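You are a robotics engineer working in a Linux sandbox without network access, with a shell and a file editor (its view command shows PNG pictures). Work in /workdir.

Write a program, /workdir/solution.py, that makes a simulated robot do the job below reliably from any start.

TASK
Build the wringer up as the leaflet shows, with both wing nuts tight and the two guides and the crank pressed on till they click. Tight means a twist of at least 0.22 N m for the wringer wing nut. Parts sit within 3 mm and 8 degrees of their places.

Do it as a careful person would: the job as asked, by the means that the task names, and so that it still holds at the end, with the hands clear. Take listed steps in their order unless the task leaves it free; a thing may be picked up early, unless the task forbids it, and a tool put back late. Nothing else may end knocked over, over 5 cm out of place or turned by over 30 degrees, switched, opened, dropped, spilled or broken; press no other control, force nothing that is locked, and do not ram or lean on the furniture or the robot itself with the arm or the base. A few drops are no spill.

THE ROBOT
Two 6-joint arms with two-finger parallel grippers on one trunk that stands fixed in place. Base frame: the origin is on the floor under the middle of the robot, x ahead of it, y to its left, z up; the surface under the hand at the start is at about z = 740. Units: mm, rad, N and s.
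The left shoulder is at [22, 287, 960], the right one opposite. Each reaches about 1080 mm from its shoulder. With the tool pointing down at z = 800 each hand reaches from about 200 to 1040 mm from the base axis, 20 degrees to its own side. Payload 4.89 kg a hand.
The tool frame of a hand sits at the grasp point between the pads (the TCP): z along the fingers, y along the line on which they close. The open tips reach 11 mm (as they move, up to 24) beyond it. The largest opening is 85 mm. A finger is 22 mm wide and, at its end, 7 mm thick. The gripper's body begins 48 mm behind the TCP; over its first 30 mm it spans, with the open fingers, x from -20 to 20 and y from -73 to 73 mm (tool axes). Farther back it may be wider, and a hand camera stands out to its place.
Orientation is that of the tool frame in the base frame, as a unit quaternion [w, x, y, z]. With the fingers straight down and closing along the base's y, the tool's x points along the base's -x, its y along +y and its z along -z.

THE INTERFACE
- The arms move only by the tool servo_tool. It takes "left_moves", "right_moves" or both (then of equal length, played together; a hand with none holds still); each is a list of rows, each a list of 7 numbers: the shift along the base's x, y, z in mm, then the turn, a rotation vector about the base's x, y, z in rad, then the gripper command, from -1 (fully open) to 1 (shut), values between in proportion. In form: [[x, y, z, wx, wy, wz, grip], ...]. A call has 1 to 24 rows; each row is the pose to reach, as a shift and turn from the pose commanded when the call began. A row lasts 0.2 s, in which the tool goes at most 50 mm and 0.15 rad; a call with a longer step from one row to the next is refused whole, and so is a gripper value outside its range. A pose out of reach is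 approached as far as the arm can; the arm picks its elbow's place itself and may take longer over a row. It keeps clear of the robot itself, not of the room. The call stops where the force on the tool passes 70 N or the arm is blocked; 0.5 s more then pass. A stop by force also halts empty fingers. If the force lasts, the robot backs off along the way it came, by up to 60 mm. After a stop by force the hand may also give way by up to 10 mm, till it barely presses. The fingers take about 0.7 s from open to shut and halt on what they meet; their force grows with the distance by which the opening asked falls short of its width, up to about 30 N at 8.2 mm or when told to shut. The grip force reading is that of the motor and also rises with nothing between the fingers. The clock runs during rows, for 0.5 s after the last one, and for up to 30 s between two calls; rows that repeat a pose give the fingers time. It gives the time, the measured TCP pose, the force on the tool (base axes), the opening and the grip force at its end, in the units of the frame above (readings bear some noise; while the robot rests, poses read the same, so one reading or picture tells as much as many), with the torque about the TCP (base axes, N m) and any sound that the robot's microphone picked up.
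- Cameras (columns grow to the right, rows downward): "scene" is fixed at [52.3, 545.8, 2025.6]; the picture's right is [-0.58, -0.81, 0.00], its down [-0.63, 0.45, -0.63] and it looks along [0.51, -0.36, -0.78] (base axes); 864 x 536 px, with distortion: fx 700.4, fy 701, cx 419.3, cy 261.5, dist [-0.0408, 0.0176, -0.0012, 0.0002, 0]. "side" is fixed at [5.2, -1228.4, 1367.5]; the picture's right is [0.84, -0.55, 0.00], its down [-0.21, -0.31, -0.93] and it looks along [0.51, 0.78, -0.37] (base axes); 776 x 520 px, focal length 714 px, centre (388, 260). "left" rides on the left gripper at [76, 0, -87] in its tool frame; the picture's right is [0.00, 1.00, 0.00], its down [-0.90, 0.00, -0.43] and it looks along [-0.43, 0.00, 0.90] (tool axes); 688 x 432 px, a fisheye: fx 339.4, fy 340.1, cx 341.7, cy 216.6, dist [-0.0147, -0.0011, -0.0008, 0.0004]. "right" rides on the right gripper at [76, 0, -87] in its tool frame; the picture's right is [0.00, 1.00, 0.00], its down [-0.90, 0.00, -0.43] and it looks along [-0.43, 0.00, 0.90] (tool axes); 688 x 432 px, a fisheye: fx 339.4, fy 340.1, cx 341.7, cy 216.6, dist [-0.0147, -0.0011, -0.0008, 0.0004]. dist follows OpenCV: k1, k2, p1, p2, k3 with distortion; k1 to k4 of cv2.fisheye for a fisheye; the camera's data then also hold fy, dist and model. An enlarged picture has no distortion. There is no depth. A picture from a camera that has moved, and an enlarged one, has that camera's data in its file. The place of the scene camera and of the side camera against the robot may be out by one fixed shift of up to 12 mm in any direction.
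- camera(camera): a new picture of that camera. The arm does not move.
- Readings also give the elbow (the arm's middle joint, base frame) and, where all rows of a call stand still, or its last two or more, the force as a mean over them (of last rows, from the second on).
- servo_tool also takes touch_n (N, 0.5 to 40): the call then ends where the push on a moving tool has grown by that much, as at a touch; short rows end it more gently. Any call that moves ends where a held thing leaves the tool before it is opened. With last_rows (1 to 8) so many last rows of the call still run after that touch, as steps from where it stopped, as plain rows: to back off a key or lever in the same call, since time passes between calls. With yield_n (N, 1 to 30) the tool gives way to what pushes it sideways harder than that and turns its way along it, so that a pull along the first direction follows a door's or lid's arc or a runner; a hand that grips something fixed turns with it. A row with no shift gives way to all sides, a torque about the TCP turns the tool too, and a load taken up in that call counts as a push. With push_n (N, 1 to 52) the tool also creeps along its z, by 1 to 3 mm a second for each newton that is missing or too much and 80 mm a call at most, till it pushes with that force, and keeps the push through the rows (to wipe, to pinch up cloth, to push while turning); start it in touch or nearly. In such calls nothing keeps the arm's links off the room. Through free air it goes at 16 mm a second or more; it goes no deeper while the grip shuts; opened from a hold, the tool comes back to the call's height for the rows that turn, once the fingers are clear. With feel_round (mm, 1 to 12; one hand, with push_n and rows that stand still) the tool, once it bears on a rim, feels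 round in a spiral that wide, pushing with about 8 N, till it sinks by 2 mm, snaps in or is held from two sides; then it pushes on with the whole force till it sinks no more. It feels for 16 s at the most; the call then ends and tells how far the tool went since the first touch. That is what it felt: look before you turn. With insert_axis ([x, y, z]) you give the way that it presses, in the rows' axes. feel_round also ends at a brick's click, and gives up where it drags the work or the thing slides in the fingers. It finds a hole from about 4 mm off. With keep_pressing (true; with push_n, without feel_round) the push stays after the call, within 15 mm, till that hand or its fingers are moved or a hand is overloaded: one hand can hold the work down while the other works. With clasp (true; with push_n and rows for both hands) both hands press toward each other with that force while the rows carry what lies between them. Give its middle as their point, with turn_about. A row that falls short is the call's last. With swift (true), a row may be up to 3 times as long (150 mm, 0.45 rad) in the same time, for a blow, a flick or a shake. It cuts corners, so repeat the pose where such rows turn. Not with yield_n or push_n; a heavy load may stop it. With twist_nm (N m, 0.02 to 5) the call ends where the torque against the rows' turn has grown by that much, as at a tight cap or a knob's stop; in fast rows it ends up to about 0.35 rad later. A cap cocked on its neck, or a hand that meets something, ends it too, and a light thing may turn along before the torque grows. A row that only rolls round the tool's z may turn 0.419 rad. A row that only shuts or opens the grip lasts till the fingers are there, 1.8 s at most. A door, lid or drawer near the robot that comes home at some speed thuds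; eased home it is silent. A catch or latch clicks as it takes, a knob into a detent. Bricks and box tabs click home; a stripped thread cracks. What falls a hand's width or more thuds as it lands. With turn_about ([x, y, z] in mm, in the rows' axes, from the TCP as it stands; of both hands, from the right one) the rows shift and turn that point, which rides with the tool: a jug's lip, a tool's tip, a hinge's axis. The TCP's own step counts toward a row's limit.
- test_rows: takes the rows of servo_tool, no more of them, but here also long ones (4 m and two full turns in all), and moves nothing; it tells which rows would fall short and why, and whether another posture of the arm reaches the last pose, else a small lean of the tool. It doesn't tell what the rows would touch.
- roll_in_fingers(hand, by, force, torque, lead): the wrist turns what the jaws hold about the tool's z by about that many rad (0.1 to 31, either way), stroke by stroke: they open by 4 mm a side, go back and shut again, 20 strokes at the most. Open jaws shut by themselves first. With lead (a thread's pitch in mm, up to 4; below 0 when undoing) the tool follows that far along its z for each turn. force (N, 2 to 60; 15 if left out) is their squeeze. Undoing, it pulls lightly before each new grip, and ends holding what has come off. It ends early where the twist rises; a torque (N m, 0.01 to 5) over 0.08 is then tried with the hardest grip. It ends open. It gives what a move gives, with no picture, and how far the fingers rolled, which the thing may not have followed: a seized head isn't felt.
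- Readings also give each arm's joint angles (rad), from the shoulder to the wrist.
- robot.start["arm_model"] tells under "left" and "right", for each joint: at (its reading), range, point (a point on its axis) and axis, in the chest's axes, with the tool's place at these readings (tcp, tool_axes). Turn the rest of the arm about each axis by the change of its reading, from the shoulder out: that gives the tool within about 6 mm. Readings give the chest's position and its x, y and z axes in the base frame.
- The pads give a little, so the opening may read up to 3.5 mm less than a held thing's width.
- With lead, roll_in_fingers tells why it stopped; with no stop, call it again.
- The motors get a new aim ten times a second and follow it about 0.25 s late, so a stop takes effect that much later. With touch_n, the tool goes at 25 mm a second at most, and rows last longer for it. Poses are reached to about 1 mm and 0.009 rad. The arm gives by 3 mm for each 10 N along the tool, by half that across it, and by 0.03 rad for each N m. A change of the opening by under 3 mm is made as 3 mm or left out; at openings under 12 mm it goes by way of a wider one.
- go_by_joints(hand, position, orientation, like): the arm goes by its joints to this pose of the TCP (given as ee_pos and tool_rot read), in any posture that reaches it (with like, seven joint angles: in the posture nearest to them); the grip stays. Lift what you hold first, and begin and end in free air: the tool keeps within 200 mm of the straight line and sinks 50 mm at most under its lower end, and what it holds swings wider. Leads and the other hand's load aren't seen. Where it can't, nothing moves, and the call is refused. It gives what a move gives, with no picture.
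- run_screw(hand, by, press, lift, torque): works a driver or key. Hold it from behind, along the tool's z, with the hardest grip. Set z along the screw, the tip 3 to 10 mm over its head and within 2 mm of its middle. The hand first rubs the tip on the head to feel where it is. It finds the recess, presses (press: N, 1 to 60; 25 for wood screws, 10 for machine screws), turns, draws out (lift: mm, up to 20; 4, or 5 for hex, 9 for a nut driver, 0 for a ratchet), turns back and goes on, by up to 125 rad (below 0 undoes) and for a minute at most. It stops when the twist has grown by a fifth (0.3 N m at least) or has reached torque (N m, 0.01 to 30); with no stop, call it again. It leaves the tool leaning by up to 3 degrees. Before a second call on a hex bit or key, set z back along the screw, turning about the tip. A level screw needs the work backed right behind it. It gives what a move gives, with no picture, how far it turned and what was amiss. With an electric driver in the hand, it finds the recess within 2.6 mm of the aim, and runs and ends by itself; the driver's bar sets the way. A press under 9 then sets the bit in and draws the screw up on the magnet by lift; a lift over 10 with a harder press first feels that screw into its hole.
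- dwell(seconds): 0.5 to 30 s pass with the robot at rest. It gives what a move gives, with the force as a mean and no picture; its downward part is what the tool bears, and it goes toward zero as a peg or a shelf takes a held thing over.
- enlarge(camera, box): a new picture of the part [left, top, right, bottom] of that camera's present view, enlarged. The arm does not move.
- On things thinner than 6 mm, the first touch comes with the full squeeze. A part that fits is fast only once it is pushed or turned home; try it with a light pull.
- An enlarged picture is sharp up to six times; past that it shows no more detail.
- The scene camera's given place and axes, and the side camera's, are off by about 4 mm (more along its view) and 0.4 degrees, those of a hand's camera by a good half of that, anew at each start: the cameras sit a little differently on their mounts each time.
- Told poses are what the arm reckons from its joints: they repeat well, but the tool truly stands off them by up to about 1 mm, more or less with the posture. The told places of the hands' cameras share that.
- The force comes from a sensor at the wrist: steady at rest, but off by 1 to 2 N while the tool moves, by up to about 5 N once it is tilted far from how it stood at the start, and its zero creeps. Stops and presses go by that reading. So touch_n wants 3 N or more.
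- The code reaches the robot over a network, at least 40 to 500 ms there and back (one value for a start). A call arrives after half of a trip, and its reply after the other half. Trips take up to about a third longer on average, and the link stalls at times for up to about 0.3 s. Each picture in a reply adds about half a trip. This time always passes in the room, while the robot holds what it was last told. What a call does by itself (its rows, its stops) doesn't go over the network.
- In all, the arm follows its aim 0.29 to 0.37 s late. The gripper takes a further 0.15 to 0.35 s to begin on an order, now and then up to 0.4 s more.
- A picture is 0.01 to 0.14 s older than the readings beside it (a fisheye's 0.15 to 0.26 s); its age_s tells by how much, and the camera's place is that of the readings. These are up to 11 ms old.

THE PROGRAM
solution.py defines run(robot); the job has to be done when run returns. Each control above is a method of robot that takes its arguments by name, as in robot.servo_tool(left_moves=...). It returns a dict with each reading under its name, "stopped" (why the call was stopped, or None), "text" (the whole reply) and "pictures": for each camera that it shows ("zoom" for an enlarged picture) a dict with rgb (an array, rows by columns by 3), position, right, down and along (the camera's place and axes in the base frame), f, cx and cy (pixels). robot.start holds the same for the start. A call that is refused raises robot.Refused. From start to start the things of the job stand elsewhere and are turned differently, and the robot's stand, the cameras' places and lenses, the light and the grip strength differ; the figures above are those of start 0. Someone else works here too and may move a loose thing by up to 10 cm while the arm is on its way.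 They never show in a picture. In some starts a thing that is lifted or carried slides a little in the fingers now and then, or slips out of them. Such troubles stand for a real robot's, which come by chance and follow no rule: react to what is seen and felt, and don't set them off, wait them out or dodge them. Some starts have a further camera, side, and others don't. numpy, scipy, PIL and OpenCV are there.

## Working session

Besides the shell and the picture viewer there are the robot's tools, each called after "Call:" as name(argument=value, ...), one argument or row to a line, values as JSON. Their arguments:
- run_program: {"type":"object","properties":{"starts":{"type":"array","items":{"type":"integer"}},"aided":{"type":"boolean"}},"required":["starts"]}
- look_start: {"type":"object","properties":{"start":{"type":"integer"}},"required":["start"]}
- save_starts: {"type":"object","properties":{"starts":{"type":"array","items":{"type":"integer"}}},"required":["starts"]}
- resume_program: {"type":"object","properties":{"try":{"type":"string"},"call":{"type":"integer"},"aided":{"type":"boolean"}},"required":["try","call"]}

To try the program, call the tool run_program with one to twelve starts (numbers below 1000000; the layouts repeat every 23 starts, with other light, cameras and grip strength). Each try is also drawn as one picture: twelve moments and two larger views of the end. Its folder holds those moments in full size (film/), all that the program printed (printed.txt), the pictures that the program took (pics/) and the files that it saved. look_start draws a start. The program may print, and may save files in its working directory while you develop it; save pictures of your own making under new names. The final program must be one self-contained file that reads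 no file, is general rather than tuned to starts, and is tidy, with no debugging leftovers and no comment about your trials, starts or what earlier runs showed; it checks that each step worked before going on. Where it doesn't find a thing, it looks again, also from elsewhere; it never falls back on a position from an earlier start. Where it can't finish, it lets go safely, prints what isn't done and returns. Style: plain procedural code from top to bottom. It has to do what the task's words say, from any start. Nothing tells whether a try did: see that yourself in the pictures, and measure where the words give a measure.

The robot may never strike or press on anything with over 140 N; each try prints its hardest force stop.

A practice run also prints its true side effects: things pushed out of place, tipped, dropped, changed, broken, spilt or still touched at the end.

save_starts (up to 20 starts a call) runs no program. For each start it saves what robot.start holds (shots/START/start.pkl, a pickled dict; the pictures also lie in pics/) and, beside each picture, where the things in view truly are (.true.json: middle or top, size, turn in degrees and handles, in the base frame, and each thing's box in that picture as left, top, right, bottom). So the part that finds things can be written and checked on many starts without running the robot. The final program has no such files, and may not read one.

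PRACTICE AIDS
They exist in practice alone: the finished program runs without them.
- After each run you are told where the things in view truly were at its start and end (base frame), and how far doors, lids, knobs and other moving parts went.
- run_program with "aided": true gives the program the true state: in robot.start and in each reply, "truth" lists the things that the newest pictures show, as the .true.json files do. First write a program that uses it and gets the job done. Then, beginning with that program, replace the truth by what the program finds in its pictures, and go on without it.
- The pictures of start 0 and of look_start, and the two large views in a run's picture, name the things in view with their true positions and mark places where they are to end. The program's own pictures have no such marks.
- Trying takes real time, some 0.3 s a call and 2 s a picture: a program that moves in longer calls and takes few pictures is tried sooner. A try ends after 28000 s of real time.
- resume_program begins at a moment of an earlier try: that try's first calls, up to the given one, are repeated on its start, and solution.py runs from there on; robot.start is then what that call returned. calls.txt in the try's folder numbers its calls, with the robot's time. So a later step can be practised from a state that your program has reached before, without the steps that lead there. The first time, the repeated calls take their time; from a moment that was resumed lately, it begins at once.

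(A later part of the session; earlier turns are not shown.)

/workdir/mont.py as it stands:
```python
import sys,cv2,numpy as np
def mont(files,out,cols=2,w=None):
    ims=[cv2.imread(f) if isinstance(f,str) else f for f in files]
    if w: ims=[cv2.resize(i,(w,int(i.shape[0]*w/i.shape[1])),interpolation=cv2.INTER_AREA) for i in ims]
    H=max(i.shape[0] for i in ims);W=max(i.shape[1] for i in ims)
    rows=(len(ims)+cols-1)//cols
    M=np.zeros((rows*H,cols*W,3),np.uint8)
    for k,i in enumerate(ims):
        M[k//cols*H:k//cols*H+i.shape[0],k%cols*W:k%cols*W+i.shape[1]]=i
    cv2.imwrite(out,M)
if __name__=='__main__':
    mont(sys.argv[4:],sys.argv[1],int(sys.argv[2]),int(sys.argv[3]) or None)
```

```bash
cd /workdir/dev; cat src/08_handle.py src/09_fit.py
```

```text
# ---------------------------------------------------------------- picking up and putting down

def edge_field(pic):
    """The direction of the edges at each pixel near the fingers, whichever side of them is the lighter."""
    per_mm = pic.f / 115
    smooth = cv2.GaussianBlur(pic.lab, (0, 0), 0.2 * per_mm)
    gx, gy = (cv2.Sobel(smooth, -1, *order) * per_mm / 8 for order in ((1, 0), (0, 1)))
    energy = (gx * gx + gy * gy).sum(2) + 1e-6
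    scale = np.sqrt(energy * (cv2.GaussianBlur(energy, (0, 0), 1.5 * per_mm) + 4))
    field = np.dstack([(gx * gx - gy * gy).sum(2) / scale, 2 * (gx * gy).sum(2) / scale]).astype(np.float32)
    return field - cv2.GaussianBlur(field, (0, 0), 1.5 * per_mm)


def looks(pic, field, marks):
    """How the picture looks at these points, which are given in the camera's axes."""
    return unit(cv2.remap(field, project(pic, marks).astype(np.float32), None, cv2.INTER_LINEAR).ravel())


def take_over(arm, item, step):
    """Makes a part that the jaws have just shut on the arm's load, and notes how it looks in them."""
    forget(item)
    level = turn("z", np.degrees(np.arctan2(-arm.tool[0, 1], arm.tool[1, 1])))
    source = item.pose @ step.grasp @ inv(step.hold.tool)
    held = thing(item.kind, arm.tool @ inv(step.hold.tool))
    held.pose = shift(*across(middle(thing(item.kind, source)) - middle(held), arm.tool[:3, 1])) @ held.pose
    pic = snap(arm, held)
    reaches = (6, 4, 3, 2, 1, 0.6, 0.4)[0 if apart(item.kind, source, item.pose) > 1 else 2:]
    held.pose, _ = refine([pic], held, world.things, (3, 1, 0.02, 0.01, 0.0003, 0.02), reaches, level)
    points = apply(held.pose, SHAPES[item.kind].points)
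    points = apply(inv(pic.eye), points[in_view(pic, points, [held] + hand_things(pic.tool, pic.opening))])
    marks = points[:, None] + [(x, y, 0) for x, y in product(np.linspace(-1, 1, 7), repeat=2)]
    arm.load = Record(kind=item.kind, grip=inv(arm.tool) @ held.pose, hold=step.hold, shut=arm.opening,
                      marks=marks, look=looks(pic, edge_field(pic), marks), source=shift(z=2.5) @ source)


def measure_load(arm):
    """Measures how far the load has slid in the fingers since it was last looked at."""
    load, pic = arm.load, snap(arm, carried(arm))
    field, up = edge_field(pic), pic.eye[2, :3]
    score, sunk = max((load.look @ looks(pic, field, load.marks - d * up) - 0.1 * (d != 0), d) for d in np.arange(-5, 14, 0.25))
    if score < 0.1:
        raise Setback(f"the {load.kind} does not lie in the fingers as it should")
    load.grip, load.marks = shift(*-sunk * arm.tool[2, :3]) @ load.grip, load.marks - sunk * up
    load.look = unit(load.look + looks(pic, field, load.marks))


def has_room(arm, tool, opening, item=None):
    """Whether the hand can still come down to that pose."""
    others = [other for other in world.things if other is not item]
    return (np.hypot(*posture(arm, tool)[1:3]) < STRETCH + 1.5
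            and room_along(arm, way_off(arm, tool, 105), opening, others, arm.load) > 0.5)


def come_down(item, step):
    """Brings the empty hand to its pose at the part, and measures the part on the way."""
    arm, planned = step.arm, item.pose
    world.tried.append(planned @ step.grasp)
    travel(arm, way_off(arm, planned @ step.grasp, 105)[-1], step.opening)
    look_around(arm)
    if not any(other is item for other in world.things):
        raise Setback(f"the {item.kind} is not where it was")
    for short in (1,) if step.rough else (4, 0):
        measure(arm, item)
        if step.rough and item.views:
            item.pose = shift(*middle(item) - middle(thing(item.kind, planned))) @ planned
        if apart(item.kind, planned, item.pose) > 7 or norm(planned[2, :3] - item.pose[2, :3]) > 0.2:
            raise Setback(f"the {item.kind} lies otherwise than planned for")
        goal = shift(z=short) @ item.pose @ step.grasp
        if short and not has_room(arm, item.pose @ step.grasp, step.opening, item):
            raise Setback(f"there is no room to get at the {item.kind}")
        follow(arm, way_off(arm, goal, 105)[::-1] if short else [goal], touch_n=5)
        if norm(between(arm.tool, goal)[:3]) > 3:
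            raise Setback(f"the fingers met something on the way to the {item.kind}")


def shove(item, step):
    """Pushes a part over the table to where it can be taken."""
    come_down(item, step)
    follow(step.arm, [shift(*step.stroke) @ step.arm.aim], 0.1, touch_n=6)
    forget(item)
    follow(step.arm, [shift(*unit(step.stroke) * -8) @ step.arm.aim], 0.2)


def pick(item, step):
    arm = step.arm
    come_down(item, step)
    set_jaws(arm, 0)
    if not (arm.opening > 2.5 if step.rough else -5 < arm.opening - step.hold.width < 2.5):
        set_jaws(arm, step.opening)
        raise Setback(f"the fingers did not get the {item.kind}")
    take_over(arm, item, step)
    if stopped := follow(arm, way_off(arm, arm.tool, 20, arm.load)[1:], 0.4)["stopped"]:
        raise Setback(stopped)


def let_go(arm, play=JAW_PLAY):
    """Opens the jaws a little. Gives the thing that they held."""
    item = carried(arm)
    set_jaws(arm, arm.load.hold.width + play)
    world.things.append(item)
    arm.load = None
    return item


def set_down(arm, goal):
    """Lowers the load till it touches the table, lets go, and sees how it came to lie.

    A finger that is under the part is drawn out sideways, which lets the part down on its foot.
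    """
    height = apply(goal, SHAPES[arm.load.kind].corners)[:, 2].min() - world.table_z
    for push in (3, 5):
        if carried(arm).pose[2, 3] > goal[2, 3] + 3.5 - height:
            follow(arm, [shift(z=-3.5 - height) @ goal @ inv(arm.load.grip)], 0.05, touch_n=push)
    hold, under = arm.load.hold, abs(arm.tool[2, 1]) > 0.75
    item = let_go(arm, 6 if under else JAW_PLAY)
    if under:
        follow(arm, [shift(*-22 * unit(arm.tool[:2, 2])) @ arm.tool], 0.1)
        goal = goal @ hold.tool @ inv(hold.standing)
    item.pose = shift(z=-2.5) @ goal
    rise(arm, 105)
    measure(arm, item)


def put(arm, goal):
    travel(arm, raised(arm, goal @ inv(arm.load.grip), 20, arm.load))
    measure_load(arm)
    look_around(arm)
    if not has_room(arm, goal @ inv(arm.load.grip), arm.load.hold.width + JAW_PLAY):
        raise Setback(f"there is no room to put the {arm.load.kind} down")
    set_down(arm, goal)


def put_back(arm):
    """Sets a load down where it came from."""
    travel(arm, raised(arm, arm.load.source @ inv(arm.load.grip), 40, arm.load))
    set_down(arm, arm.load.source)


def rake(arm, item, goal, stroke):
    """Pushes a part over the table with the board that the hand holds. The board's stroke ends at the goal."""
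    start, planned = shift(*-stroke) @ goal, item.pose
    travel(arm, raised(arm, start @ inv(arm.load.grip), 40, arm.load))
    measure_load(arm)
    measure(arm, item)
    if apart(item.kind, planned, item.pose) > 5:
        raise Setback(f"the {item.kind} lies otherwise than planned for")
    bring(arm, [start], touch_n=5)
    if norm(between(carried(arm).pose, start)[:3]) > 4:
        raise Setback(f"the board met something on the way to the {item.kind}")
    bring(arm, [goal], 0.1, touch_n=6)
    forget(item)
    world.last_seen = world.last_seen + stroke
    follow(arm, [shift(*unit(stroke) * -8) @ arm.aim], 0.2)
    put_back(arm)


# ---------------------------------------------------------------- fitting

PITCH, TIGHT = 1, 0.35
TOPS = {"feed board": 12, "guide": 32.8, "crank": 26}
CRANK_SAG = 9


def sight_frame(arm):
    """By how much the frame, as the hand's camera sees it from here, stands off its noted pose."""
    others = besides(world.frame) + ([carried(arm)] if arm.load else [])
    T, _ = refine([snap(arm)], thing("frame", arm.frame), others, (0.7, 0.7, 0.02, 0.0002, 0.0002, 0.001), (2, 1.5, 1, 0.6, 0.4))
    return shift(z=world.table_z - T[2, 3]) @ T @ inv(world.frame.pose)


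def backed(job, T, distance):
    """T moved along the way out of the seat to that distance from it."""
    return shift(*job.out * (distance - standoff(job, T))) @ T


def aims(job, goal):
    """The goal, and then goals a little to each side of it."""
    u = unit(across(np.array([1.0, 0, 0]), job.out))
    return [goal] + [shift(*radius * (np.cos(angle) * u + np.sin(angle) * np.cross(job.out, u))) @ goal
                     for radius in (0.9, 1.8) for angle in np.arange(0, 6.2, 0.95 / radius)]


def wiggle(arm, job, aim):
    """Wiggles a long part under a light push, so that both of its ends find their way in."""
    low = inv(world.frame.pose) @ backed(job, aim, standoff(job, carried(arm).pose) - 3.5)
    waves = np.sin(np.linspace(0, 2 * np.pi, 45)[1:, None] * (5, 2, 0, 0, 0, 3)) * (1.3, 2.8, 0, 0, 0, 0.018)
    bring(arm, [world.frame.pose @ nudged(low, wave) for wave in waves], bearing=True)


def slide_in(arm, job, goal):
    """Slides the load to the goal. On a rim it tries a little to each side; where it rubs, it gives way."""
    enough = standoff(job, goal) + (1.3 if job.kind == "trough" else 2)
    pushes = (10, 12, 14) if job.kind == "crank" else (6, 8, 11, 14, 14)
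    for aim in aims(job, goal):
        bring(arm, [backed(job, aim, job.entry + 3)], 0.5)
        free = arm.force
        for push in pushes:
            bring(arm, [shift(*job.out * (2 - pushes[0])) @ aim], touch_n=push)
            if standoff(job, carried(arm).pose) > enough and SHAPES[job.kind].radius > 80 and push < 14:
                wiggle(arm, job, aim)
                bring(arm, [shift(*job.out * -4) @ aim], touch_n=push)
            if standoff(job, carried(arm).pose) > enough and job.kind != "crank":
                measure_load(arm)
            distance = standoff(job, carried(arm).pose)
            if distance <= enough:
                return True
            if distance > job.entry - 3:
                break
            aim = shift(*across(arm.force - free, job.out) / 5) @ aim
    return False


def start_thread(arm, job, goal):
    """Sets the nut on its stud and turns it under a light push, till it stays on against a pull."""
    for aim in aims(job, goal):
        bring(arm, [backed(job, aim, job.entry + 3)] * 3)
        free = arm.force
        bring(arm, [backed(job, aim, job.entry - 7)], 0.03, touch_n=4)
        height = standoff(job, carried(arm).pose)
        for start in (0, 60):
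            bring(arm, [backed(job, aim, height - 2) @ turn("z", -start - a) for a in range(0, 61, 6)], bearing=True)
            height = standoff(job, carried(arm).pose)
        bring(arm, [backed(job, aim, height + 3) @ turn("z", -120)] * 3, bearing=True)
        if (free - arm.force) @ job.out > 3:
            bring(arm, [backed(job, aim, height) @ turn("z", -120)], bearing=True)
            return True
    return False


def in_seat(arm, job):
    """Whether the hand's camera sees the job's part in its seat, from here or from elsewhere."""
    item, others = thing(job.kind, job.seat), besides(job.part)
    for view in [arm.tool] + frame_views(arm)[1:4]:
        if view is not arm.tool:
            travel(arm, view, 85)
        pic = snap(arm, item)
        _, agree = refine([pic], item, others, (1, 1, 2, 0.01, 0.01, 0.01), (3, 2, 1, 0.6))
        share, match = colour_match(pic, item, others)
        if share > 0.1 and agree + match > {"wing nut": 0.55, "crank": 0.6, "cream roller": 1.15}.get(job.kind, 0.85):
            return True
    return False


def note_seated(arm, job, T):
    job.arm, job.part, job.left_at = arm, thing(job.kind, job.seat), T
    job.part.fitted = True
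    world.things.append(job.part)


def check_seated(job):
    if not in_seat(job.arm, job):
        forget(job.part)
        job.part = None
        raise Setback(f"the {job.kind} did not stay in its place")


def fit(arm, job, goal):
    """Brings the load before its seat, looks at both, puts it in and lets go."""
    travel(arm, backed(job, goal, clear_of(job)) @ inv(arm.load.grip))
    measure_load(arm)
    if (start_thread if job.kind == "wing nut" else slide_in)(arm, job, sight_frame(arm) @ goal):
        item = let_go(arm, 6)
        forget(item)
        note_seated(arm, job, item.pose)
    follow(arm, [shift(*job.out * max(clear_of(job), 40)) @ arm.aim], 0.4)
    if arm.load:
        raise DeadEnd(f"the {job.kind} does not go in")
    check_seated(job)


def tighten(job):
    """Runs a nut down its stud. Tells whether it is tight on the yoke."""
    arm = job.arm
    hold = min((hold for hold in HOLDS[job.kind] if hold.fits), key=lambda hold: remoteness(job.left_at @ hold.tool, arm.tool))
    travel(arm, shift(z=30) @ job.left_at @ hold.tool, hold.width + JAW_PLAY)
    follow(arm, [job.left_at @ hold.tool], touch_n=5)
    for _ in range(6):
        reply = note(world.robot.roll_in_fingers(hand=arm.name, by=31, lead=PITCH, torque=TIGHT))
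        arm.aim, arm.jaws = arm.tool, 1 - arm.opening / 42.5
        turns = float(re.search(r"fingers rolled: (\S+)", reply["text"])[1]) / (2 * np.pi)
        job.left_at = backed(job, job.left_at, max(0, standoff(job, job.left_at) - turns * PITCH))
        if "torque asked for" in reply["text"]:
            break
    tight = "torque asked for" in reply["text"] and standoff(job, job.left_at) < 2.5
    rise(arm, OVER_ALL)
    if tight:
        world.things.append(thing("wings", job.seat))
    return tight


def pressing_pose(job):
    """The roomiest pose in which a corner of the shut fingers stands over the part's top."""
    def cost(T):
        way = [shift(*job.out * -d) @ T for d in (12, 5)] + way_up(job.arm, T, OVER_ALL)
        return (strain(job.arm, T) + 1.5 * T[:3, 2] @ job.out + mistrust(T)
                + tightness(room_along(job.arm, way, 0, besides(job.part)), 2)
                + tightness(3 * room_along(job.arm, way[1:], 0, [job.part]), 2))

    poses = [job.seat @ shift(z=TOPS[job.kind] + 15) @ turn("z", heading) @ turn("y", -tilt) @ shift(7.5, 0, -5)
             @ turn("z", flip) @ DOWN @ shift(z=-tip(0))
             for heading, tilt, flip in product(range(0, 360, 30), (15, 22, 30, 38, 45), (0, 180))]
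    least, T = min(((cost(T), T) for T in poses if strain(job.arm, T) < np.inf), key=lambda entry: entry[0], default=(np.inf, None))
    if least == np.inf:
        job.arm = next(arm for arm in world.arms if arm is not job.arm)
        raise Setback(f"there is no room to press the {job.kind} home")
    return T


def press(job):
    """Presses on the part with shut fingers. Tells whether the board lies down, or another part has clicked.

    A crank that is let go sags on its axle, so the fingers meet it low and rub it up straight.
    """
    arm, start = job.arm, pressing_pose(job)
    sag, force = CRANK_SAG * (job.kind == "crank"), 8 if job.kind == "feed board" else 55
    world.tried.append(start)
    rise(arm, 150)
    travel(arm, shift(*job.out * 1.5 * sag) @ shift(z=-sag) @ start, 0)
    free = arm.force
    follow(arm, [shift(*job.out * -15) @ shift(z=-sag) @ start], 0.04, touch_n=4)
    for _ in range(sag // 3):
        follow(arm, [shift(*job.out * -2.7) @ shift(z=3.2) @ arm.aim], 0.03, bearing=True)
    for _ in range(25):
        if not world.clicked and (arm.force - free) @ job.out < force and between(arm.tool, start)[:3] @ job.out < 15:
            follow(arm, [shift(*job.out * -1.5) @ arm.aim], bearing=True)
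    proud = 10 - between(arm.tool, start)[:3] @ job.out
    follow(arm, [shift(*job.out * 1.5 * sag) @ start], 0.2)
    rise(arm, OVER_ALL)
    return abs(proud + 1) < 2.5 if job.kind == "feed board" else world.clicked


def secure(job):
    """Tightens a seated part or presses it home, if it needs that."""
    if job.kind == "wing nut":
        job.done = tighten(job)
    else:
        job.done = job.kind not in TOPS or world.clicked or press(job)
    if not job.done:
        check_seated(job)
        raise Setback(f"the {job.kind} is not home yet")
```

```bash
cd /workdir/dev; cat src/10_run.py; cat loc.py; cat t23.py
```

```text
# ---------------------------------------------------------------- the job

def begin(robot):
    world.robot, world.surveyed, world.clicked = robot, False, False
    world.things, world.jobs, world.tried, world.knocks, world.spare_moves = [], [], [], 0, 30
    world.table_z, world.table, world.last_seen = 740, np.array([[500, -1400], [1150, 1400]]), np.zeros(3)
    world.arms = [Record(name=name, side=side, jaws=-1.0, load=None, parked=False, table_tint=None, camera_error=np.eye(4),
                         base=np.add(robot.start["chest position"], robot.start["arm_model"][name]["point"][0]))
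                  for name, side in (("left", 1), ("right", -1))]
    note(robot.start)
    for arm in world.arms:
        shot = robot.start["pictures"][arm.name]
        arm.aim = arm.tool
        arm.mount = inv(arm.tool) @ camera_pose(shot)
        arm.lens = Record(f=shot["f"], centre=np.array([shot["cx"], shot["cy"]]), size=np.array(shot["rgb"].shape[1::-1]))


def last_job(item):
    return [job for job in world.jobs if job.kind == item.kind][-1]


def rescue(item):
    """Takes a small part as it comes and puts it on a free spot, if there is a way."""
    step = small(item) and plan_rescue(item)
    if step:
        pick(item, step)
        put(step.arm, step.goal)
    return bool(step)


def advance(item, job, early=False):
    """Brings a part one step nearer to its seat, if there is a way. With early, it stays on the table."""
    if item.views and rescue(item):
        return True
    cost = access(item, besides(item))
    step = plan(item, job, early) if cost < np.inf else None
    push = plan_shove(item) if cost > 9 or not step else None
    if push and (not step or push.cost + 4 < cost):
        shove(item, push)
    elif step:
        pick(item, step)
        if step.last:
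            fit(step.arm, job, step.goal)
        else:
            put(step.arm, step.goal)
    return bool(push or step) or not item.views and rescue(item)


def fetch(item):
    """Takes a step toward raking in a part that is out of reach, if there is a way."""
    for board in loose("feed board") if item.kind != "feed board" else ():
        step, stroke = plan_rake(item, board)
        if step:
            pick(board, step)
            if step.last:
                rake(step.arm, item, step.goal, stroke)
            else:
                put(step.arm, step.goal)
            return True
    return False


def free_hemmed_in():
    """Moves a loose part that would be much harder to take when its turn comes. Tells whether there was one."""
    for item in loose() if world.spare_moves else ():
        if not item.judged:
            later = np.inf if item.views and small(item) else access(item, built_before(last_job(item)))
            if later == np.inf or later > 3 and later > access(item, besides(item)) + 2:
                world.spare_moves -= 1
                if advance(item, last_job(item), True) or later == np.inf and fetch(item):
                    return True
            item.judged = True
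    return False


def clear_around(item):
    """Moves the nearest loose part well away from a thing. Tells whether there was one."""
    item.needs_room = True
    near = [(gap(other, [item], 100), other) for other in loose() if other is not item and "roller" not in other.kind]
    return any(room < 100 and advance(other, last_job(other), True) for room, other in sorted(near, key=lambda entry: entry[0]))


def take_stock(job):
    """Puts back what a hand still holds, and looks for what is missing. A part may have fallen into its seat."""
    for arm in world.arms:
        if arm.load:
            put_back(arm)
    arm = min(world.arms, key=lambda arm: norm(arm.tool[:3, 3] - job.seat[:3, 3]))
    lost_over_seat = norm(world.last_seen[:2] - job.seat[:2, 3]) < 80
    if missing() not in ([], world.unfound):
        search()
    if job.part:
        return
    if not lacks(job.kind):
        job.arm = None
    elif job.arm:
        print(f"the {job.kind} was felt to go in and is seen nowhere else")
        note_seated(job.arm, job, job.left_at)
    elif lost_over_seat and in_seat(arm, job):
        note_seated(arm, job, job.releases[0][0])
    for least_score in (0.6, 0.45):
        if not job.part and not loose(job.kind):
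            search(least_score)


def work_at(job):
    """Takes the next step of a job."""
    take_stock(job)
    if job.part:
        secure(job)
    elif not free_hemmed_in():
        parts = sorted(loose(job.kind), key=lambda item: access(item, besides(item)))
        if not (any(advance(item, job) for item in parts) or any(map(clear_around, parts)) or any(map(fetch, parts))):
            for item in parts:
                forget(item)
            raise DeadEnd(f"no {job.kind} can be got at")


def do(job):
    """Works at a job till it is done or has gone wrong too often."""
    world.tried, world.knocks, world.clicked, dead_ends = [], 0, False, 0
    for _ in range(30):
        try:
            work_at(job)
        except (Setback, world.robot.Refused, cv2.error, ValueError) as setback:
            print(setback)
            dead_ends += isinstance(setback, DeadEnd)
        if job.done or dead_ends > 2 or world.knocks > 4:
            break
    return job.done


def leave():
    """Lets go of what is held, and takes both hands clear."""
    for arm in world.arms * 3:
        try:
            if arm.load:
                put_back(arm)
            park(arm)
        except (Setback, world.robot.Refused) as setback:
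            print(setback)


def run(robot):
    begin(robot)
    if survey():
        world.jobs = list_jobs()
        for job in world.jobs:
            if not do(job):
                print("not done:", ", ".join(job.kind for job in world.jobs if not job.done))
                break
    else:
        print("not done: anything, since the wringer's frame was not found")
    leave()
# The colours of known bodies that may pass for each colour in a picture.
PALE = (STEEL, CREAM, BLACK, SHINY)
PASSES_FOR = {GREEN: (GREEN, SHINY), WOOD: (WOOD, BROWN, BRASS, SHINY), BROWN: (BROWN, WOOD, RED), RED: (RED,),
              BRASS: (BRASS, WOOD), BLACK: (BLACK, STEEL, SHINY), STEEL: PALE, CREAM: PALE}


def covered(pic, items, grow=0, colours=range(10)):
    """The mask of the pixels that these things cover with bodies of these colours."""
    mask = np.zeros(pic.size[::-1], np.uint8)
    for item in items:
        for colour, polygon in polygons(pic, item):
            if colour in colours:
                fill(mask, polygon, 1)
    return cv2.dilate(mask, np.ones((2 * grow + 1,) * 2)) > 0


def colour_votes(pic, colour, others):
    """For each pixel, how much it speaks for a further thing of that colour there, or against one."""
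    like, hand = likeness(pic.tint, colour), hand_things(pic.tool, pic.opening)
    fresh = ~covered(pic, others, 2, PASSES_FOR[colour]) & ~covered(pic, hand, 2)
    votes = like * fresh - (1 - like) * np.where(blind_mask(pic, others), 0.1, 1)
    return np.pad(cv2.GaussianBlur(votes.astype(np.float32), (0, 0), 1.5)[1:-1, 1:-1], 1)


def any_poses(pics, kind, low, high, others):
    """Poses of a part, turned in any way and within a box, at which all pictures show its colours. The best first."""
    form, rng = SHAPES[kind], np.random.default_rng(0)
    points = np.vstack(form.inner) - form.middle
    some = rng.permutation(len(points))[:70]
    points, colours = points[some], np.repeat(form.colours, [len(inner) for inner in form.inner])[some]
    kinds, layers = np.unique(colours, return_inverse=True)
    votes = [np.array([colour_votes(pic, colour, others) for colour in kinds]) for pic in pics]

    def tally(spots, layers):
        total = -2.0 * len(pics) * (spots[..., 2] < world.table_z)
        for pic, maps in zip(pics, votes):
            u, v = np.moveaxis(pixels(pic, spots).clip(0, pic.size - 1).astype(int), -1, 0)
            total = total + maps[layers, v, u]
        return total

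    def merit(turns, spots):
        return tally(points @ np.swapaxes(turns.as_matrix(), 1, 2) + spots[:, None], layers).mean(1)

    grid = rng.uniform(low, high, (int(np.prod(np.subtract(high, low)) / 6 ** 3), 3))
    grid = grid[over_table(grid)]
    seeds = np.array([grid[np.argsort(-tally(grid, layer))[:300]] for layer in range(len(kinds))])
    turns, anchors = Rotation.random(6000, rng), rng.integers(len(points), size=6000)
    spots = seeds[layers[anchors], rng.integers(300, size=6000)] - turns.apply(points[anchors])
    best = np.argsort(-merit(turns, spots))[:200]
    for step in np.geomspace(1, 0.1, 16):
        sizes = step * (np.arange(8 * len(best)) >= len(best))[:, None]
        noise = rng.normal(size=(2, len(sizes), 3)) * sizes * (rng.random((2, len(sizes), 1)) < 0.7)
        turns = Rotation.from_rotvec(0.3 * noise[0]) * turns[np.tile(best, 8)]
        spots = spots[np.tile(best, 8)] + (3 + form.radius / 15) * noise[1]
        merits = merit(turns, spots)
        best = merits.reshape(8, -1).argmax(0) * len(best) + np.arange(len(best))
    found = []
    for k in best[np.argsort(-merits[best])]:
        T = pose(turns[k].as_matrix(), spots[k]) @ shift(*-form.middle)
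        if len(found) < 8 and merits[k] > 0.5 * merits.max() > 0.1 and all(
                apart(kind, S, nearest_alike(kind, T, S)) > form.radius / 3 for S in found):
            found.append(T)
    H.merit = merits.max()
    return found


def nearest_alike(kind, T, near):
    """Of the poses in which a part is as at T, the one nearest to another."""
    return min(T @ SYMMETRIES[kind], key=lambda S: apart(kind, S, near))


def weighed(pics, kind, T, others):
    """Fits a guess to pictures from several sides. Gives a score from 0 to 1, and the thing."""
    form = SHAPES[kind]
    wide = max(4, form.radius / 12)
    T, agree = refine(pics, thing(kind, T), others, (8, 8, 8, 0.2, 0.2, 0.2), (wide, wide, wide, wide / 2, 1.5, 1, 0.6))
    shares, matches = np.array([colour_match(pic, thing(kind, T), others) for pic in pics]).T
    balls = placed_balls(T, form.balls)
    room = np.minimum(gaps(balls, others, 8), balls[:, 2] - world.table_z)
    score = (agree + shares @ matches / max(shares.sum(), 0.01)) / 2 * min(1, 0.5 + (shares.sum() - shares.max()) / 0.4)
    H.parts = np.round([agree, shares @ matches / max(shares.sum(), 0.01), shares.sum() - shares.max(), np.mean(room < -2), room.min()], 2)
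    return score - min(0.25, 2 * np.mean(room < -2)) - 0.25 * (room.min() > 5), thing(kind, T, pics)
from tl import *
import re,time
H=Record();exec(open('loc.py').read())
def cases(run,only=None):
    for d in sorted(glob.glob(f'/workdir/runs/{run:03d}_start*')):
        L=open(d+'/log.txt').read().split('\n');s=int(d.split('start')[1])
        for i,l in enumerate(L):
            m=re.match(r'\[(\d+) \d+\] DROP (.*?) \[',l)
            if not m or only and f'{s}:{m[1]}' not in only and m[2] not in only: continue
            n,kind=int(m[1]),m[2];after=next((a for a in L[i:] if '] AFTER' in a),'')
            if not after: continue
            seen=[e for e in eval('['+after.split('still ')[1].split('] [',1)[1]) if all(w in ' '.join(e[0]) or w=='cream' and 'driven' in e[0] or w=='red' and 'top' in e[0] for w in kind.split())]
            yield s,n,int(after[1:].split()[0]),kind,seen
if __name__=='__main__':
  for s,n,e,kind,seen in cases(41,sys.argv[1:]):
    pics=[];things=None
    for k in recs((41,s)):
        if n<k<=e:
            pic,arm=rec((41,s),k)
            if things is None: things=world.things
            if pic.f<450: pics.append(pic)
    if len(pics)<2: continue
    world.things=things;t=time.process_time()
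    G=any_poses(pics,kind,(*world.table[0],740),(*world.table[1],1000),things);t1=time.process_time()-t
    R=[]
    for T in G:
        near=sorted(pics,key=lambda p:-colour_match(p,thing(kind,T),things)[0]/norm(p.eye[:3,3]-T[:3,3]))[:4]
        R.append((*weighed(near,kind,T,things),H.parts,near))
    R.sort(key=lambda r:-r[0])
    e=min([norm(middle(R[0][1])-c) for _,c,y,t in seen],default=-1) if R else -2
    print(s,n,kind,len(pics),f'{H.merit/len(pics):.2f}',R and (round(R[0][0],2),'err',round(e),'tilt',round(np.degrees(np.arccos(R[0][1].pose[2,2]))),[t for _,c,y,t in seen if norm(middle(R[0][1])-c)<20],R[0][2][:3].tolist()))
```

```bash
cd /workdir/dev; cat harness.py; cat tl.py; cat e18.py
```

```text
# ================= development harness
import pickle,json,time,traceback,base64,zlib
np.set_printoptions(precision=2,suppress=True,linewidth=220)
H=Record(n=0,t=0,truth={},log=None,k=0,end=time.time()+9000,drop=0,count=None,tested=None,lost=None,rng=np.random.default_rng(1))
def log(*a):
    H.log.write(f'[{H.n} {H.t:.0f}] '+' '.join(str(x) for x in a)+'\n');H.log.flush()
class Spy:
    def __init__(s,r): s.r=r;s.start=r.start;s.Refused=r.Refused
    def __getattr__(s,name):
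        def f(**k):
            if time.time()>H.end: raise TimeoutError()
            for a in getattr(world,'arms',()):
                rows=k.get(a.name+'_moves')
                if rows and a.load and H.count is not None and len(k)==1:
                    if H.count<len(rows):
                        j=min(H.count,17);H.count=None;rows[:]=(rows+[list(rows[-1]) for _ in range(4)])[:j+4];rows+=[list(rows[-1]) for _ in range(3)]
                        for row in rows[j:j+3]: row[6]=1-(a.opening+12)/42.5
                        C=apply(nudged(a.aim,np.array(rows[j+1][:6]))@a.load.grip,SHAPES[a.load.kind].corners)
                        log('DROP',a.load.kind,((C.min(0)+C.max(0))/2)[:2].round(),'h',round(C[:,2].min()-740),'v',(5*np.subtract(rows[j+2],rows[j+1])[:3]).round());H.left-=1;H.drop*=H.left>0
                    else: H.count-=len(rows)
            r=getattr(s.r,name)(**k);H.n+=1;H.t=r.get('time_s',H.t)
            if 'truth' in r and name!='servo_tool': H.truth=r['truth'];getattr(H,'seen',{}).update({(t['name'],tuple(np.round(np.divide(t['centre'],15)))):([int(c) for c in t['centre']],int(t['yaw']),int(t['tilt'])) for t in H.truth})
            extra=[l for l in r['text'].split('\n') if not l.startswith(('left_','right_','time_s','chest','truth')) and l.strip() and 'joints allow' not in l and 'hardest press' not in l and 'stops so far' not in l and name not in('enlarge','camera')]
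            o={a:b for a,b in k.items() if not a.endswith('moves') and a not in('box','camera')}
            if extra or o:
                h='left' if 'left_moves' in k or k.get('hand')=='left' else 'right'
                log('  ',name[:5],o,r.get(h+'_ee_pos'),'F',r.get(h+'_ft_force'),'M',r.get(h+'_ft_torque'),'w',r.get(h+'_opening'),' | '.join(extra).replace("the force on the tool changed by as much as was asked; the commanded pose now lies on the row's line, as far along as the tool got",'TOUCH')[:300])
            return r
        return f
def mm(v): return np.round(v*np.array([1,1,1,57.3,57.3,57.3]),2)
def draw(pic,items,others,name):
    im=pic.rgb[:,:,::-1].copy()
    for it in items:
        P,uv,n,c=outline(pic,it.kind,inv(pic.eye)@it.pose,[o for o in others if o is not it]+hand_things(pic.tool,pic.opening))
        if len(P)<3: continue
        o,w=find_edges(pic,uv,n,c,np.full(len(P),4.))
        for a,b in zip(uv,w): cv2.circle(im,(int(a[0]*8),int(a[1]*8)),10,(255,255,0) if b>.2 else (0,0,255),-1,cv2.LINE_AA,3)
    cv2.putText(im,f'{H.n} {name}',(5,28),0,.9,(255,255,255),2);cv2.imwrite(f'v{H.n:04d}_{name.split()[0]}.jpg',im)
def wrap(name):
    def deco(g):
        f=globals()[name];globals()[name]=lambda *a,**k:g(f,*a,**k)
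    return deco
def true_err(it):
    c=[np.array(t['centre']) for t in H.truth if it.kind.split()[-1] in t['name'] and it.kind.split()[0] in t['name']]
    return (middle(it)-min(c,key=lambda p:norm(p-middle(it)))).round(1) if c else None
@wrap('picture')
def _(f,arm,shot):
    p=f(arm,shot);p.rgb=shot['rgb'];H.pic=p
    cv2.imwrite(f'r{H.n:04d}.png',shot['rgb'][:,:,::-1])
    pickle.dump((dict(shot,rgb=None),arm,world.things),open(f'r{H.n:04d}.pkl','wb'));return p
@wrap('refine')
def _(f,*a,**k):
    r=f(*a,**k);H.agree=round(r[1],2);return r
@wrap('recognise')
def _(f,pic,kinds,*a):
    s,it=f(pic,kinds,*a);log('recognise',kinds,round(s,2),it and (it.kind,middle(it).round(),true_err(it),it.pose[2,:3]),'LEAN'*bool(it and it.views))
    if world.surveyed and s>.44: draw(pic,[it],world.things,f'r {it.kind} {s:.2f}')
    return s,it
@wrap('in_seat')
def _(f,arm,job):
    n=H.n;r=f(arm,job);log('seat',job.kind,r,H.n-n,H.agree,np.round(colour_match(H.pic,thing(job.kind,job.seat),besides(job.part)),2),'true',true_err(thing(job.kind,job.seat)));return r
@wrap('calibrate')
def _(f,*a):
    r=f(*a);log('cal',mm(between(np.eye(4),r[0])),r[1][:3,3],round(r[2],2),world.table.ravel());return r
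@wrap('look_around')
def _(f,arm,*a):
    m=missing();f(arm,*a)
    if m or missing(): log('missing',missing())
@wrap('measure')
def _(f,arm,it,*a):
    T=it.pose
    try: f(arm,it,*a)
    finally: log('measure',it.kind,H.agree,np.round(colour_match(H.pic,it,besides(it)),2),mm(between(T,it.pose)),'true',true_err(it));draw(H.pic,[it],world.things,'m '+it.kind)
@wrap('measure_load')
def _(f,arm,*a):
    T=arm.load.grip@shift(*SHAPES[arm.load.kind].middle)
    H.agree=0
    try: L=arm.load.look;f(arm,*a);H.agree=round(2*float(L@arm.load.look)**2-1,2)
    finally:
        if arm.load: it=carried(arm);log('load',it.kind,H.agree,np.round(colour_match(H.pic,it,world.things),2),mm(between(T,arm.load.grip@shift(*SHAPES[it.kind].middle))),'w',arm.opening,'F',arm.force,'true',true_err(it));draw(H.pic,[it],world.things,'l '+it.kind)
@wrap('sight_frame')
def _(f,arm):
    E=f(arm);F=E@world.frame.pose;p=arm.tool[:3,3];log('frame',H.agree,(apply(F@inv(arm.frame),p)-p).round(2),mm(between(arm.frame,F))[3:]);draw(H.pic,[thing('frame',F)],besides(world.frame)+([carried(arm)] if arm.load else []),'f');return E
@wrap('pick')
def _(f,it,s):
    if s.rough: log('PICK ROUGH',it.kind,middle(it).round(),s.arm.name,round(s.cost,1),round(s.opening),posture(s.arm,it.pose@s.grasp)[3:].round());return f(it,s)
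    log('PICK',it.kind,middle(it).round(),s.arm.name,round(s.cost,1),'last'*bool(s.last),[posture(s.arm,T)[3:].round().tolist() for T in (it.pose@s.grasp,s.goal@s.hold.tool)]);f(it,s)
@wrap('shove')
def _(f,it,s):
    log('SHOVE',it.kind,middle(it).round(),s.arm.name,round(s.cost,1),s.stroke.round(),s.opening);f(it,s)
@wrap('set_jaws')
def _(f,arm,w):
    r=f(arm,w)
    if w==0: log('shut',arm.opening)
    return r
@wrap('let_go')
def _(f,arm,*a):
    it=f(arm,*a);M=inv(arm.frame)@it.pose;log('let go',it.kind,M[:3,3],'tilt',np.degrees(M[:2,2]).round(1));return it
@wrap('take_over')
def _(f,arm,it,s):
    f(arm,it,s);it=carried(arm);M=shift(*SHAPES[it.kind].middle);log('take',H.agree,mm(between(inv(s.hold.tool)@M,arm.load.grip@M)),'w',arm.opening,'true',true_err(it));draw(H.pic,[it],world.things,'t '+it.kind)
@wrap('route')
def _(f,arm,goal):
    w=f(arm,goal);H.count=None
    if arm.load and arm.load is not H.tested:
        H.tested=arm.load;n=sum(int(max(norm(g[:3])/46,norm(g[3:])/.135)/.7)+1 for g in (between(A,B) for A,B in zip([arm.tool]+w,w)))
        if H.rng.random()<H.drop*min(1,n/30): H.count=int(H.rng.integers(max(1,n-2)))
    return w
@wrap('search')
def _(f,*a):
    m=missing();H.seen={};f(*a)
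    if world.surveyed: log('AFTER',m,'still',missing(),[(n.split()[-2:],*v) for (n,_),v in H.seen.items() if any(all(w in n for w in k.split()) for k in m)])
_print=print
def print(*a):
    log('PRINT',*a)
    if not isinstance(a[0],Setback): _print(H.n,*a)
each=None
def save_state(k):
    world.calls=H.n
    pickle.dump({a:b for a,b in vars(world).items() if a!='robot'},open(f'state{k}.pkl','wb'));log('STATE',k,'call',H.n)
def dev_run(robot,jobs,state=None,after=None):
    H.log=open('log.txt','w');robot=Spy(robot);t0=time.time()
    try:
        if state: vars(world).update(pickle.loads(zlib.decompress(base64.b64decode(state))));world.robot=robot;note(robot.start);H.n=getattr(world,'calls',263);[setattr(a,'aim',a.tool) for a in world.arms if not hasattr(a,'aim')]
        else: begin(robot);assert survey()
        world.jobs=list_jobs()
        for k in jobs:
            save_state(k);job=world.jobs[k];log('=====',k,job.kind)
            if not do(job): print('FAILED',k,job.kind);break
            if each: each(k)
        save_state(99)
        if after: after()
        leave()
    except Exception as e: print([(f.name,f.lineno) for f in traceback.extract_tb(e.__traceback__) if f.name not in('_','<lambda>')][:9],repr(e))
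    print('real',round(time.time()-t0),'cpu',round(time.process_time()))
def outside(p,half=70,tag='s',cams=('side','scene')):
    """zoomed picture of a fixed camera round a point"""
    for c in cams:
        try:
            if not hasattr(H,c): setattr(H,c,world.robot.camera(camera=c)['pictures'][c])
        except Exception: continue
        s=getattr(H,c);q=apply(inv(camera_pose(s)),p);uv=q[:2]/q[2]*s['f']+[s['cx'],s['cy']];h=half*s['f']/q[2]
        r=world.robot.enlarge(camera=c,box=[int(uv[0]-1.5*h),int(uv[1]-h),int(uv[0]+1.5*h),int(uv[1]+h)])
        cv2.imwrite(f'v{H.n:04d}_{tag}.jpg',r['pictures']['zoom']['rgb'][:,:,::-1]);return
def tru(word): log('TRUE',[(t['name'].split()[-1],t['centre'],t['yaw'],t['tilt']) for t in H.truth if word in t['name'] and t['centre'][2]>775])
import sys,json,glob,os
sys.path.insert(0,'/workdir')
from mont import mont
exec(''.join(open(f).read() for f in sorted(glob.glob('/workdir/dev/src/*.py'))))
np.set_printoptions(precision=2,suppress=True,linewidth=200)
KIND={'drip trough':'trough','forked axle block':'axle block','cream driven roller':'cream roller','red top roller':'red roller','pale pressure block':'pressure block','steel coil spring':'spring','green top yoke':'yoke','beech feed board':'feed board','wringer wing nut':'wing nut','black cloth guide':'guide','wringer crank':'crank'}
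def true_pose(t):
    k=KIND[t['name']];T=shift(*t['centre'])@turn('z',t['yaw'])
    if k=='wing nut': T=T@turn('x',90)
    if k=='guide': T=T@turn('y',94)
    if k=='crank': T=T@turn('x',86)
    if 'roller' in k: T=shift(*t['centre'])@turn('x',90)
    return k,T@shift(*-SHAPES[k].middle)
def raw(p):
    d=json.load(open(p+'.json'))
    for k in ('position','right','down','along'): d[k]=np.array(d[k])
    d['rgb']=cv2.imread(p+'.png')[:,:,::-1].copy(); return d
def fake_arm(name): return Record(name=name,table_tint=None,camera_error=np.eye(4))
def loadpic(p,arm):
    d=raw(p);q=d[arm.name+'_tool_rot'];arm.tool=pose(Rotation.from_quat(q[1:]+q[:1]).as_matrix(),d[arm.name+'_ee_pos']);arm.opening=d[arm.name+'_opening']
    pic=picture(arm,d);pic.rgb=d['rgb'];return pic
def overlay(pic,items,others=[],text=''):
    im=pic.rgb[:,:,::-1].copy()
    for it in items:
        P,uv,n,c=outline(pic,it.kind,inv(pic.eye)@it.pose,others+(hand_things(pic.tool,pic.opening) if it.kind!='pad' else []))
        if len(P)<3: continue
        o,w=find_edges(pic,uv,n,c,np.full(len(P),4.))
        for a,b in zip(uv,w): cv2.circle(im,(int(a[0]*8),int(a[1]*8)),10,(255,255,0) if b>.2 else (0,0,255),-1,cv2.LINE_AA,3)
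    cv2.putText(im,text,(5,30),0,1,(255,255,255),2);return im
def classes(pic):
    cols=np.array([(150,200,200),(0,160,0),(0,128,255),(40,60,140),(0,0,0),(0,255,255),(255,150,0),(0,0,255),(255,255,255),(255,0,255)],np.uint8)
    return cols[np.argmax([likeness(pic.tint,c)*(.9 if c in(STEEL,CREAM) else 1) for c in range(9)]+[np.full(pic.tint.shape[:2],.3)],0)]
def layout(i):
    seen={}
    for f in glob.glob(f'/workdir/shots/{i}/pics/*.true.json'):
        d=json.load(open(f)); d=d if isinstance(d,list) else d.get('things',d)
        for t in d: seen[(t['name'],tuple(t['centre']))]=t
    return list(seen.values())
import pickle
def rundir(run): return glob.glob(f'/workdir/runs/{run:03d}_*')[0] if isinstance(run,int) else f'/workdir/runs/{run[0]:03d}_start{run[1]}'
def rec(run,n):
    """a recorded picture of a run: pic, arm; sets world.things"""
    d=rundir(run)
    st=sorted(glob.glob(d+'/state*.pkl'))
    if st: vars(world).update(pickle.load(open(st[0],'rb')))
    else: world.table_z=740;world.table=np.array([[500,-1400],[1150,1400]])
    shot,arm,world.things=pickle.load(open(f'{d}/r{n:04d}.pkl','rb'))
    shot['rgb']=cv2.imread(f'{d}/r{n:04d}.png')[:,:,::-1].copy()
    if world.things: world.frame=world.things[0]
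    pic=picture(arm,shot);pic.rgb=shot['rgb'];return pic,arm
def recs(run): return [int(f[-8:-4]) for f in sorted(glob.glob(rundir(run)+'/r[0-9]*.pkl'))]
def mm(v): return np.round(v*np.array([1,1,1,57.3,57.3,57.3]),2)
# own drops anywhere along the carries; a failed job is skipped with those that need it
NEEDS={3:[1,2],4:[3],5:[4],6:[4],7:[5],8:[6],10:[9],11:[9],13:[12],14:[12],15:[3]}
H.failed=set();_work=work_at
def work_at(job):
    if H.n>H.job_end: raise DeadEnd('out of calls')
    try: _work(job)
    except DeadEnd: H.job_end=min(H.job_end,H.n+60);raise
_do=do
def do(job):
    k=[j is job for j in world.jobs].index(True)
    if not k: H.rng=np.random.default_rng(int(time.time()*1000)%10**9)
    if H.failed&set(NEEDS.get(k,())) or k not in ONLY: H.failed.add(k);return True
    H.drop=DROP_P;H.left=DROP_MAX;H.job_end=H.n+450
    if not _do(job): H.failed.add(k);print('FAILED',k,job.kind)
    return True
```

```bash
cd /workdir/dev; cat dry.py; cat ed.py; cat mk.py; ls ../runs | tail -40 | tr '\n' ' '
```

```text
# kinematic dry run with mocked vision: dry.py LAYOUT [fault rate]
import sys
exec(open('tl.py').read());exec(open('p1.py').read().split("if __name__")[0].replace('from tl import *',''))
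rng=np.random.default_rng(int(sys.argv[3]) if len(sys.argv)>3 else 0);P=float(sys.argv[2]) if len(sys.argv)>2 else 0
fault=lambda:rng.random()<P
M=Record(width=0,gone=[],n=0,pressing=0)
class Fake:
    class Refused(Exception): pass
    start=pickle.load(open('/workdir/shots/0/start.pkl','rb'))
    def reply(s,text='',stopped=None):
        r=dict(text=text,stopped=stopped);M.n+=1
        for a in world.arms:
            q=Rotation.from_matrix(a.tool[:3,:3]).as_quat();r|={a.name+'_ee_pos':a.tool[:3,3],a.name+'_tool_rot':np.roll(q,1),a.name+'_opening':a.opening,a.name+'_ft_force':[0,0,0],a.name+'_ft_torque':[0,0,0]}
        return r
    def servo_tool(s,left_moves=None,right_moves=None,**k):
        arm=world.arms[left_moves is None];rows=np.array(left_moves or right_moves);d=np.diff(np.vstack([np.zeros(7),rows]),axis=0)
        assert len(rows)<=24 and norm(d[:,:3],axis=1).max()<50,rows
        arm.tool=nudged(arm.tool,rows[-1,:6]);arm.opening=max(42.5*(1-rows[-1,6]),M.width if arm.opening>2 else 0)
        if 42.5*(1-rows[-1,6])>M.width and len(rows)==1 and not rows[0,:3].any(): M.width=0;arm.opening=42.5*(1-rows[-1,6])
        if np.hypot(*posture(arm,arm.tool)[1:3])>817: print('  OVERREACH',posture(arm,arm.tool))
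        if arm.load and rng.random()<P/10: arm.opening=M.width=0;M.gone.append(thing(arm.load.kind,shift(z=-2.5)@arm.load.source))
        f=sys._getframe(3).f_code.co_name
        return s.reply('heard: snap' if f=='press' and len(rows)==1 and not fault() else '')
    def roll_in_fingers(s,**k): return s.reply('fingers rolled: 36.0\nstopped: torque asked for','the twist at the wrist rose to the torque asked for')|{'fingers rolled':36}
def snap(*a): return None
def look_around(*a): world.things+=M.gone;M.gone=[]
def measure(arm,it):
    if fault(): forget(it);M.gone.append(thing(it.kind,it.pose));raise Setback('gone')
def measure_load(arm):
    if fault(): raise Setback('bad load')
def sight_frame(arm): return UPRIGHT
def take_over(arm,item,step): forget(item);arm.load=Record(kind=item.kind,grip=inv(step.hold.tool),hold=step.hold,shut=arm.opening,source=shift(z=2.5)@item.pose@step.grasp@inv(step.hold.tool))
_pick,_shove,_thread=pick,shove,start_thread
def pick(it,s):
    print('ROUGH'*s.rough+'pick',it.kind,round(s.cost,1),s.last,end='');global come_down;c=come_down
    def come_down(*a): c(*a);M.width=s.hold.width
    try: _pick(it,s)
    finally: come_down=c
def shove(it,s): print('shove',it.kind);_shove(it,s);M.gone.append(thing(it.kind,shift(*s.stroke)@it.pose))
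_rake=rake
def rake(arm,it,goal,stroke): print('rake',it.kind,middle(it).round(),stroke.round());_rake(arm,it,goal,stroke);M.gone.append(thing(it.kind,shift(*stroke)@it.pose))
def start_thread(arm,job,goal): bring(arm,[backed(job,goal,2)]);return True
def survey(): setup(int(sys.argv[1]));world.surveyed=True;[setattr(a,'frame',world.frame.pose) for a in world.arms];world.unfound=[];return True
def in_seat(arm,job): return bool(job.part) and not fault()
_press=press
def press(job): return _press(job) or not fault()
_route=route
def route(arm,goal):
    t0=time.time();w=_route(arm,goal);M.cpu=getattr(M,'cpu',0)+time.time()-t0
    if arm.load:
        P=np.array([[*(T@arm.load.grip)[:2,3],apply(T@arm.load.grip,SHAPES[arm.load.kind].corners)[:,2].min()-740] for T in [arm.tool]+w]);d=norm(np.diff(P,axis=0),axis=1);hi=P[1:,2]>110
        M.__dict__.setdefault('paths',[]).append((arm.load.kind,P,[thing(t.kind,t.pose) for t in world.things]))
        print('     from',P[0,:2].round(),'to',P[-1,:2].round(),'high mm',round(d[hi].sum()),round(d[(P[1:,2]+P[:-1,2])>380].sum()),'of',round(d.sum()),'min x high',P[1:,0][hi].min(initial=9999).round(),'top',P[:,2].max().round(),'rows',len(w),'room',round(room_along(arm,[nudged(A,between(A,B)*s) for A,B in zip(w[1:],w[2:]) for s in (0,.25,.5,.75)] or w,arm.opening,world.things,arm.load),1))
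    return w
if 'run' in globals(): run(Fake())
else:
    begin(Fake());survey();world.jobs=list_jobs()
    for job in world.jobs: assert do(job)
print(M.n,'calls',M.cpu)

if os.environ.get('DRAW'):
    ims=[];fy=world.frame.pose[1,3]
    cols={GREEN:(0,140,0),WOOD:(60,150,220),BROWN:(30,50,110),BLACK:(0,0,0),BRASS:(0,180,200),STEEL:(150,150,150),RED:(0,0,220),CREAM:(170,210,220),SHINY:(150,150,150)}
    px=lambda P:np.c_[(fy+560-P[:,1])/3,(1150-P[:,0])/3]
    for kind,P,its in M.paths:
        im=np.full((192,390,3),255,np.uint8)
        for it in its:
            for c,h in zip(SHAPES[it.kind].colours,SHAPES[it.kind].hulls): cv2.fillConvexPoly(im,(cv2.convexHull(px(apply(it.pose,h)).astype(np.float32))[:,0]*16).astype(np.int32),cols[c],16,4)
        for a,b,z in zip(px(P)[:-1],px(P)[1:],P[1:,2]): cv2.line(im,tuple(a.astype(int)),tuple(b.astype(int)),(255,0,0) if z<75 else (255,0,255) if z<170 else (0,0,255),2)
        cv2.putText(im,kind,(5,15),0,.5,(0,0,0),1);cv2.rectangle(im,(0,0),(389,191),0,1);ims.append(im)
    mont(ims,'../pics/m1.png',4,390)
def ed(p,*pairs):
    p=p if '/' in p else __import__('glob').glob(f'/workdir/dev/src/{p}*')[0];s=open(p).read()
    for a,b in zip(pairs[::2],pairs[1::2]):
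        if isinstance(a,tuple):
            i=s.index(a[0]);j=s.index(a[1],i+1) if a[1] else len(s);s=s[:i]+b+s[j:]
        else:
            assert a in s,a; s=s.replace(a,b)
    open(p,'w').write(s)
#!/usr/bin/env python3
# mk.py JOBS [state.pkl|-] [extra.py]
import sys,glob,base64,zlib
s=''.join(open(f).read() for f in sorted(glob.glob('/workdir/dev/src/*.py')))+'\n'+open('/workdir/dev/harness.py').read()
st=base64.b64encode(zlib.compress(open(sys.argv[2],'rb').read())) if len(sys.argv)>2 and sys.argv[2]!='-' else None
s+='\nafter=None\n'+(open(sys.argv[3]).read() if len(sys.argv)>3 else '')
s+=f'\ndef run(robot): dev_run(robot,{sys.argv[1]},{st!r},after)\n'
compile(s,'s','exec');open('/workdir/solution.py','w').write(s)
037_start156 037_start157 037_start161 037_start163 037_start169 037_start192 038_start116 038_start119 038_start120 038_start124 038_start127 038_start128 038_start129 038_start133 038_start155 038_start157 039_start162 039_start164 039_start165 039_start166 039_start167 039_start168 039_start170 039_start171 039_start172 039_start20 039_start21 039_start22 041_start200 041_start201 041_start202 041_start203 041_start204 041_start205 041_start206 041_start207 041_start208 041_start209 041_start210 041_start211 
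```

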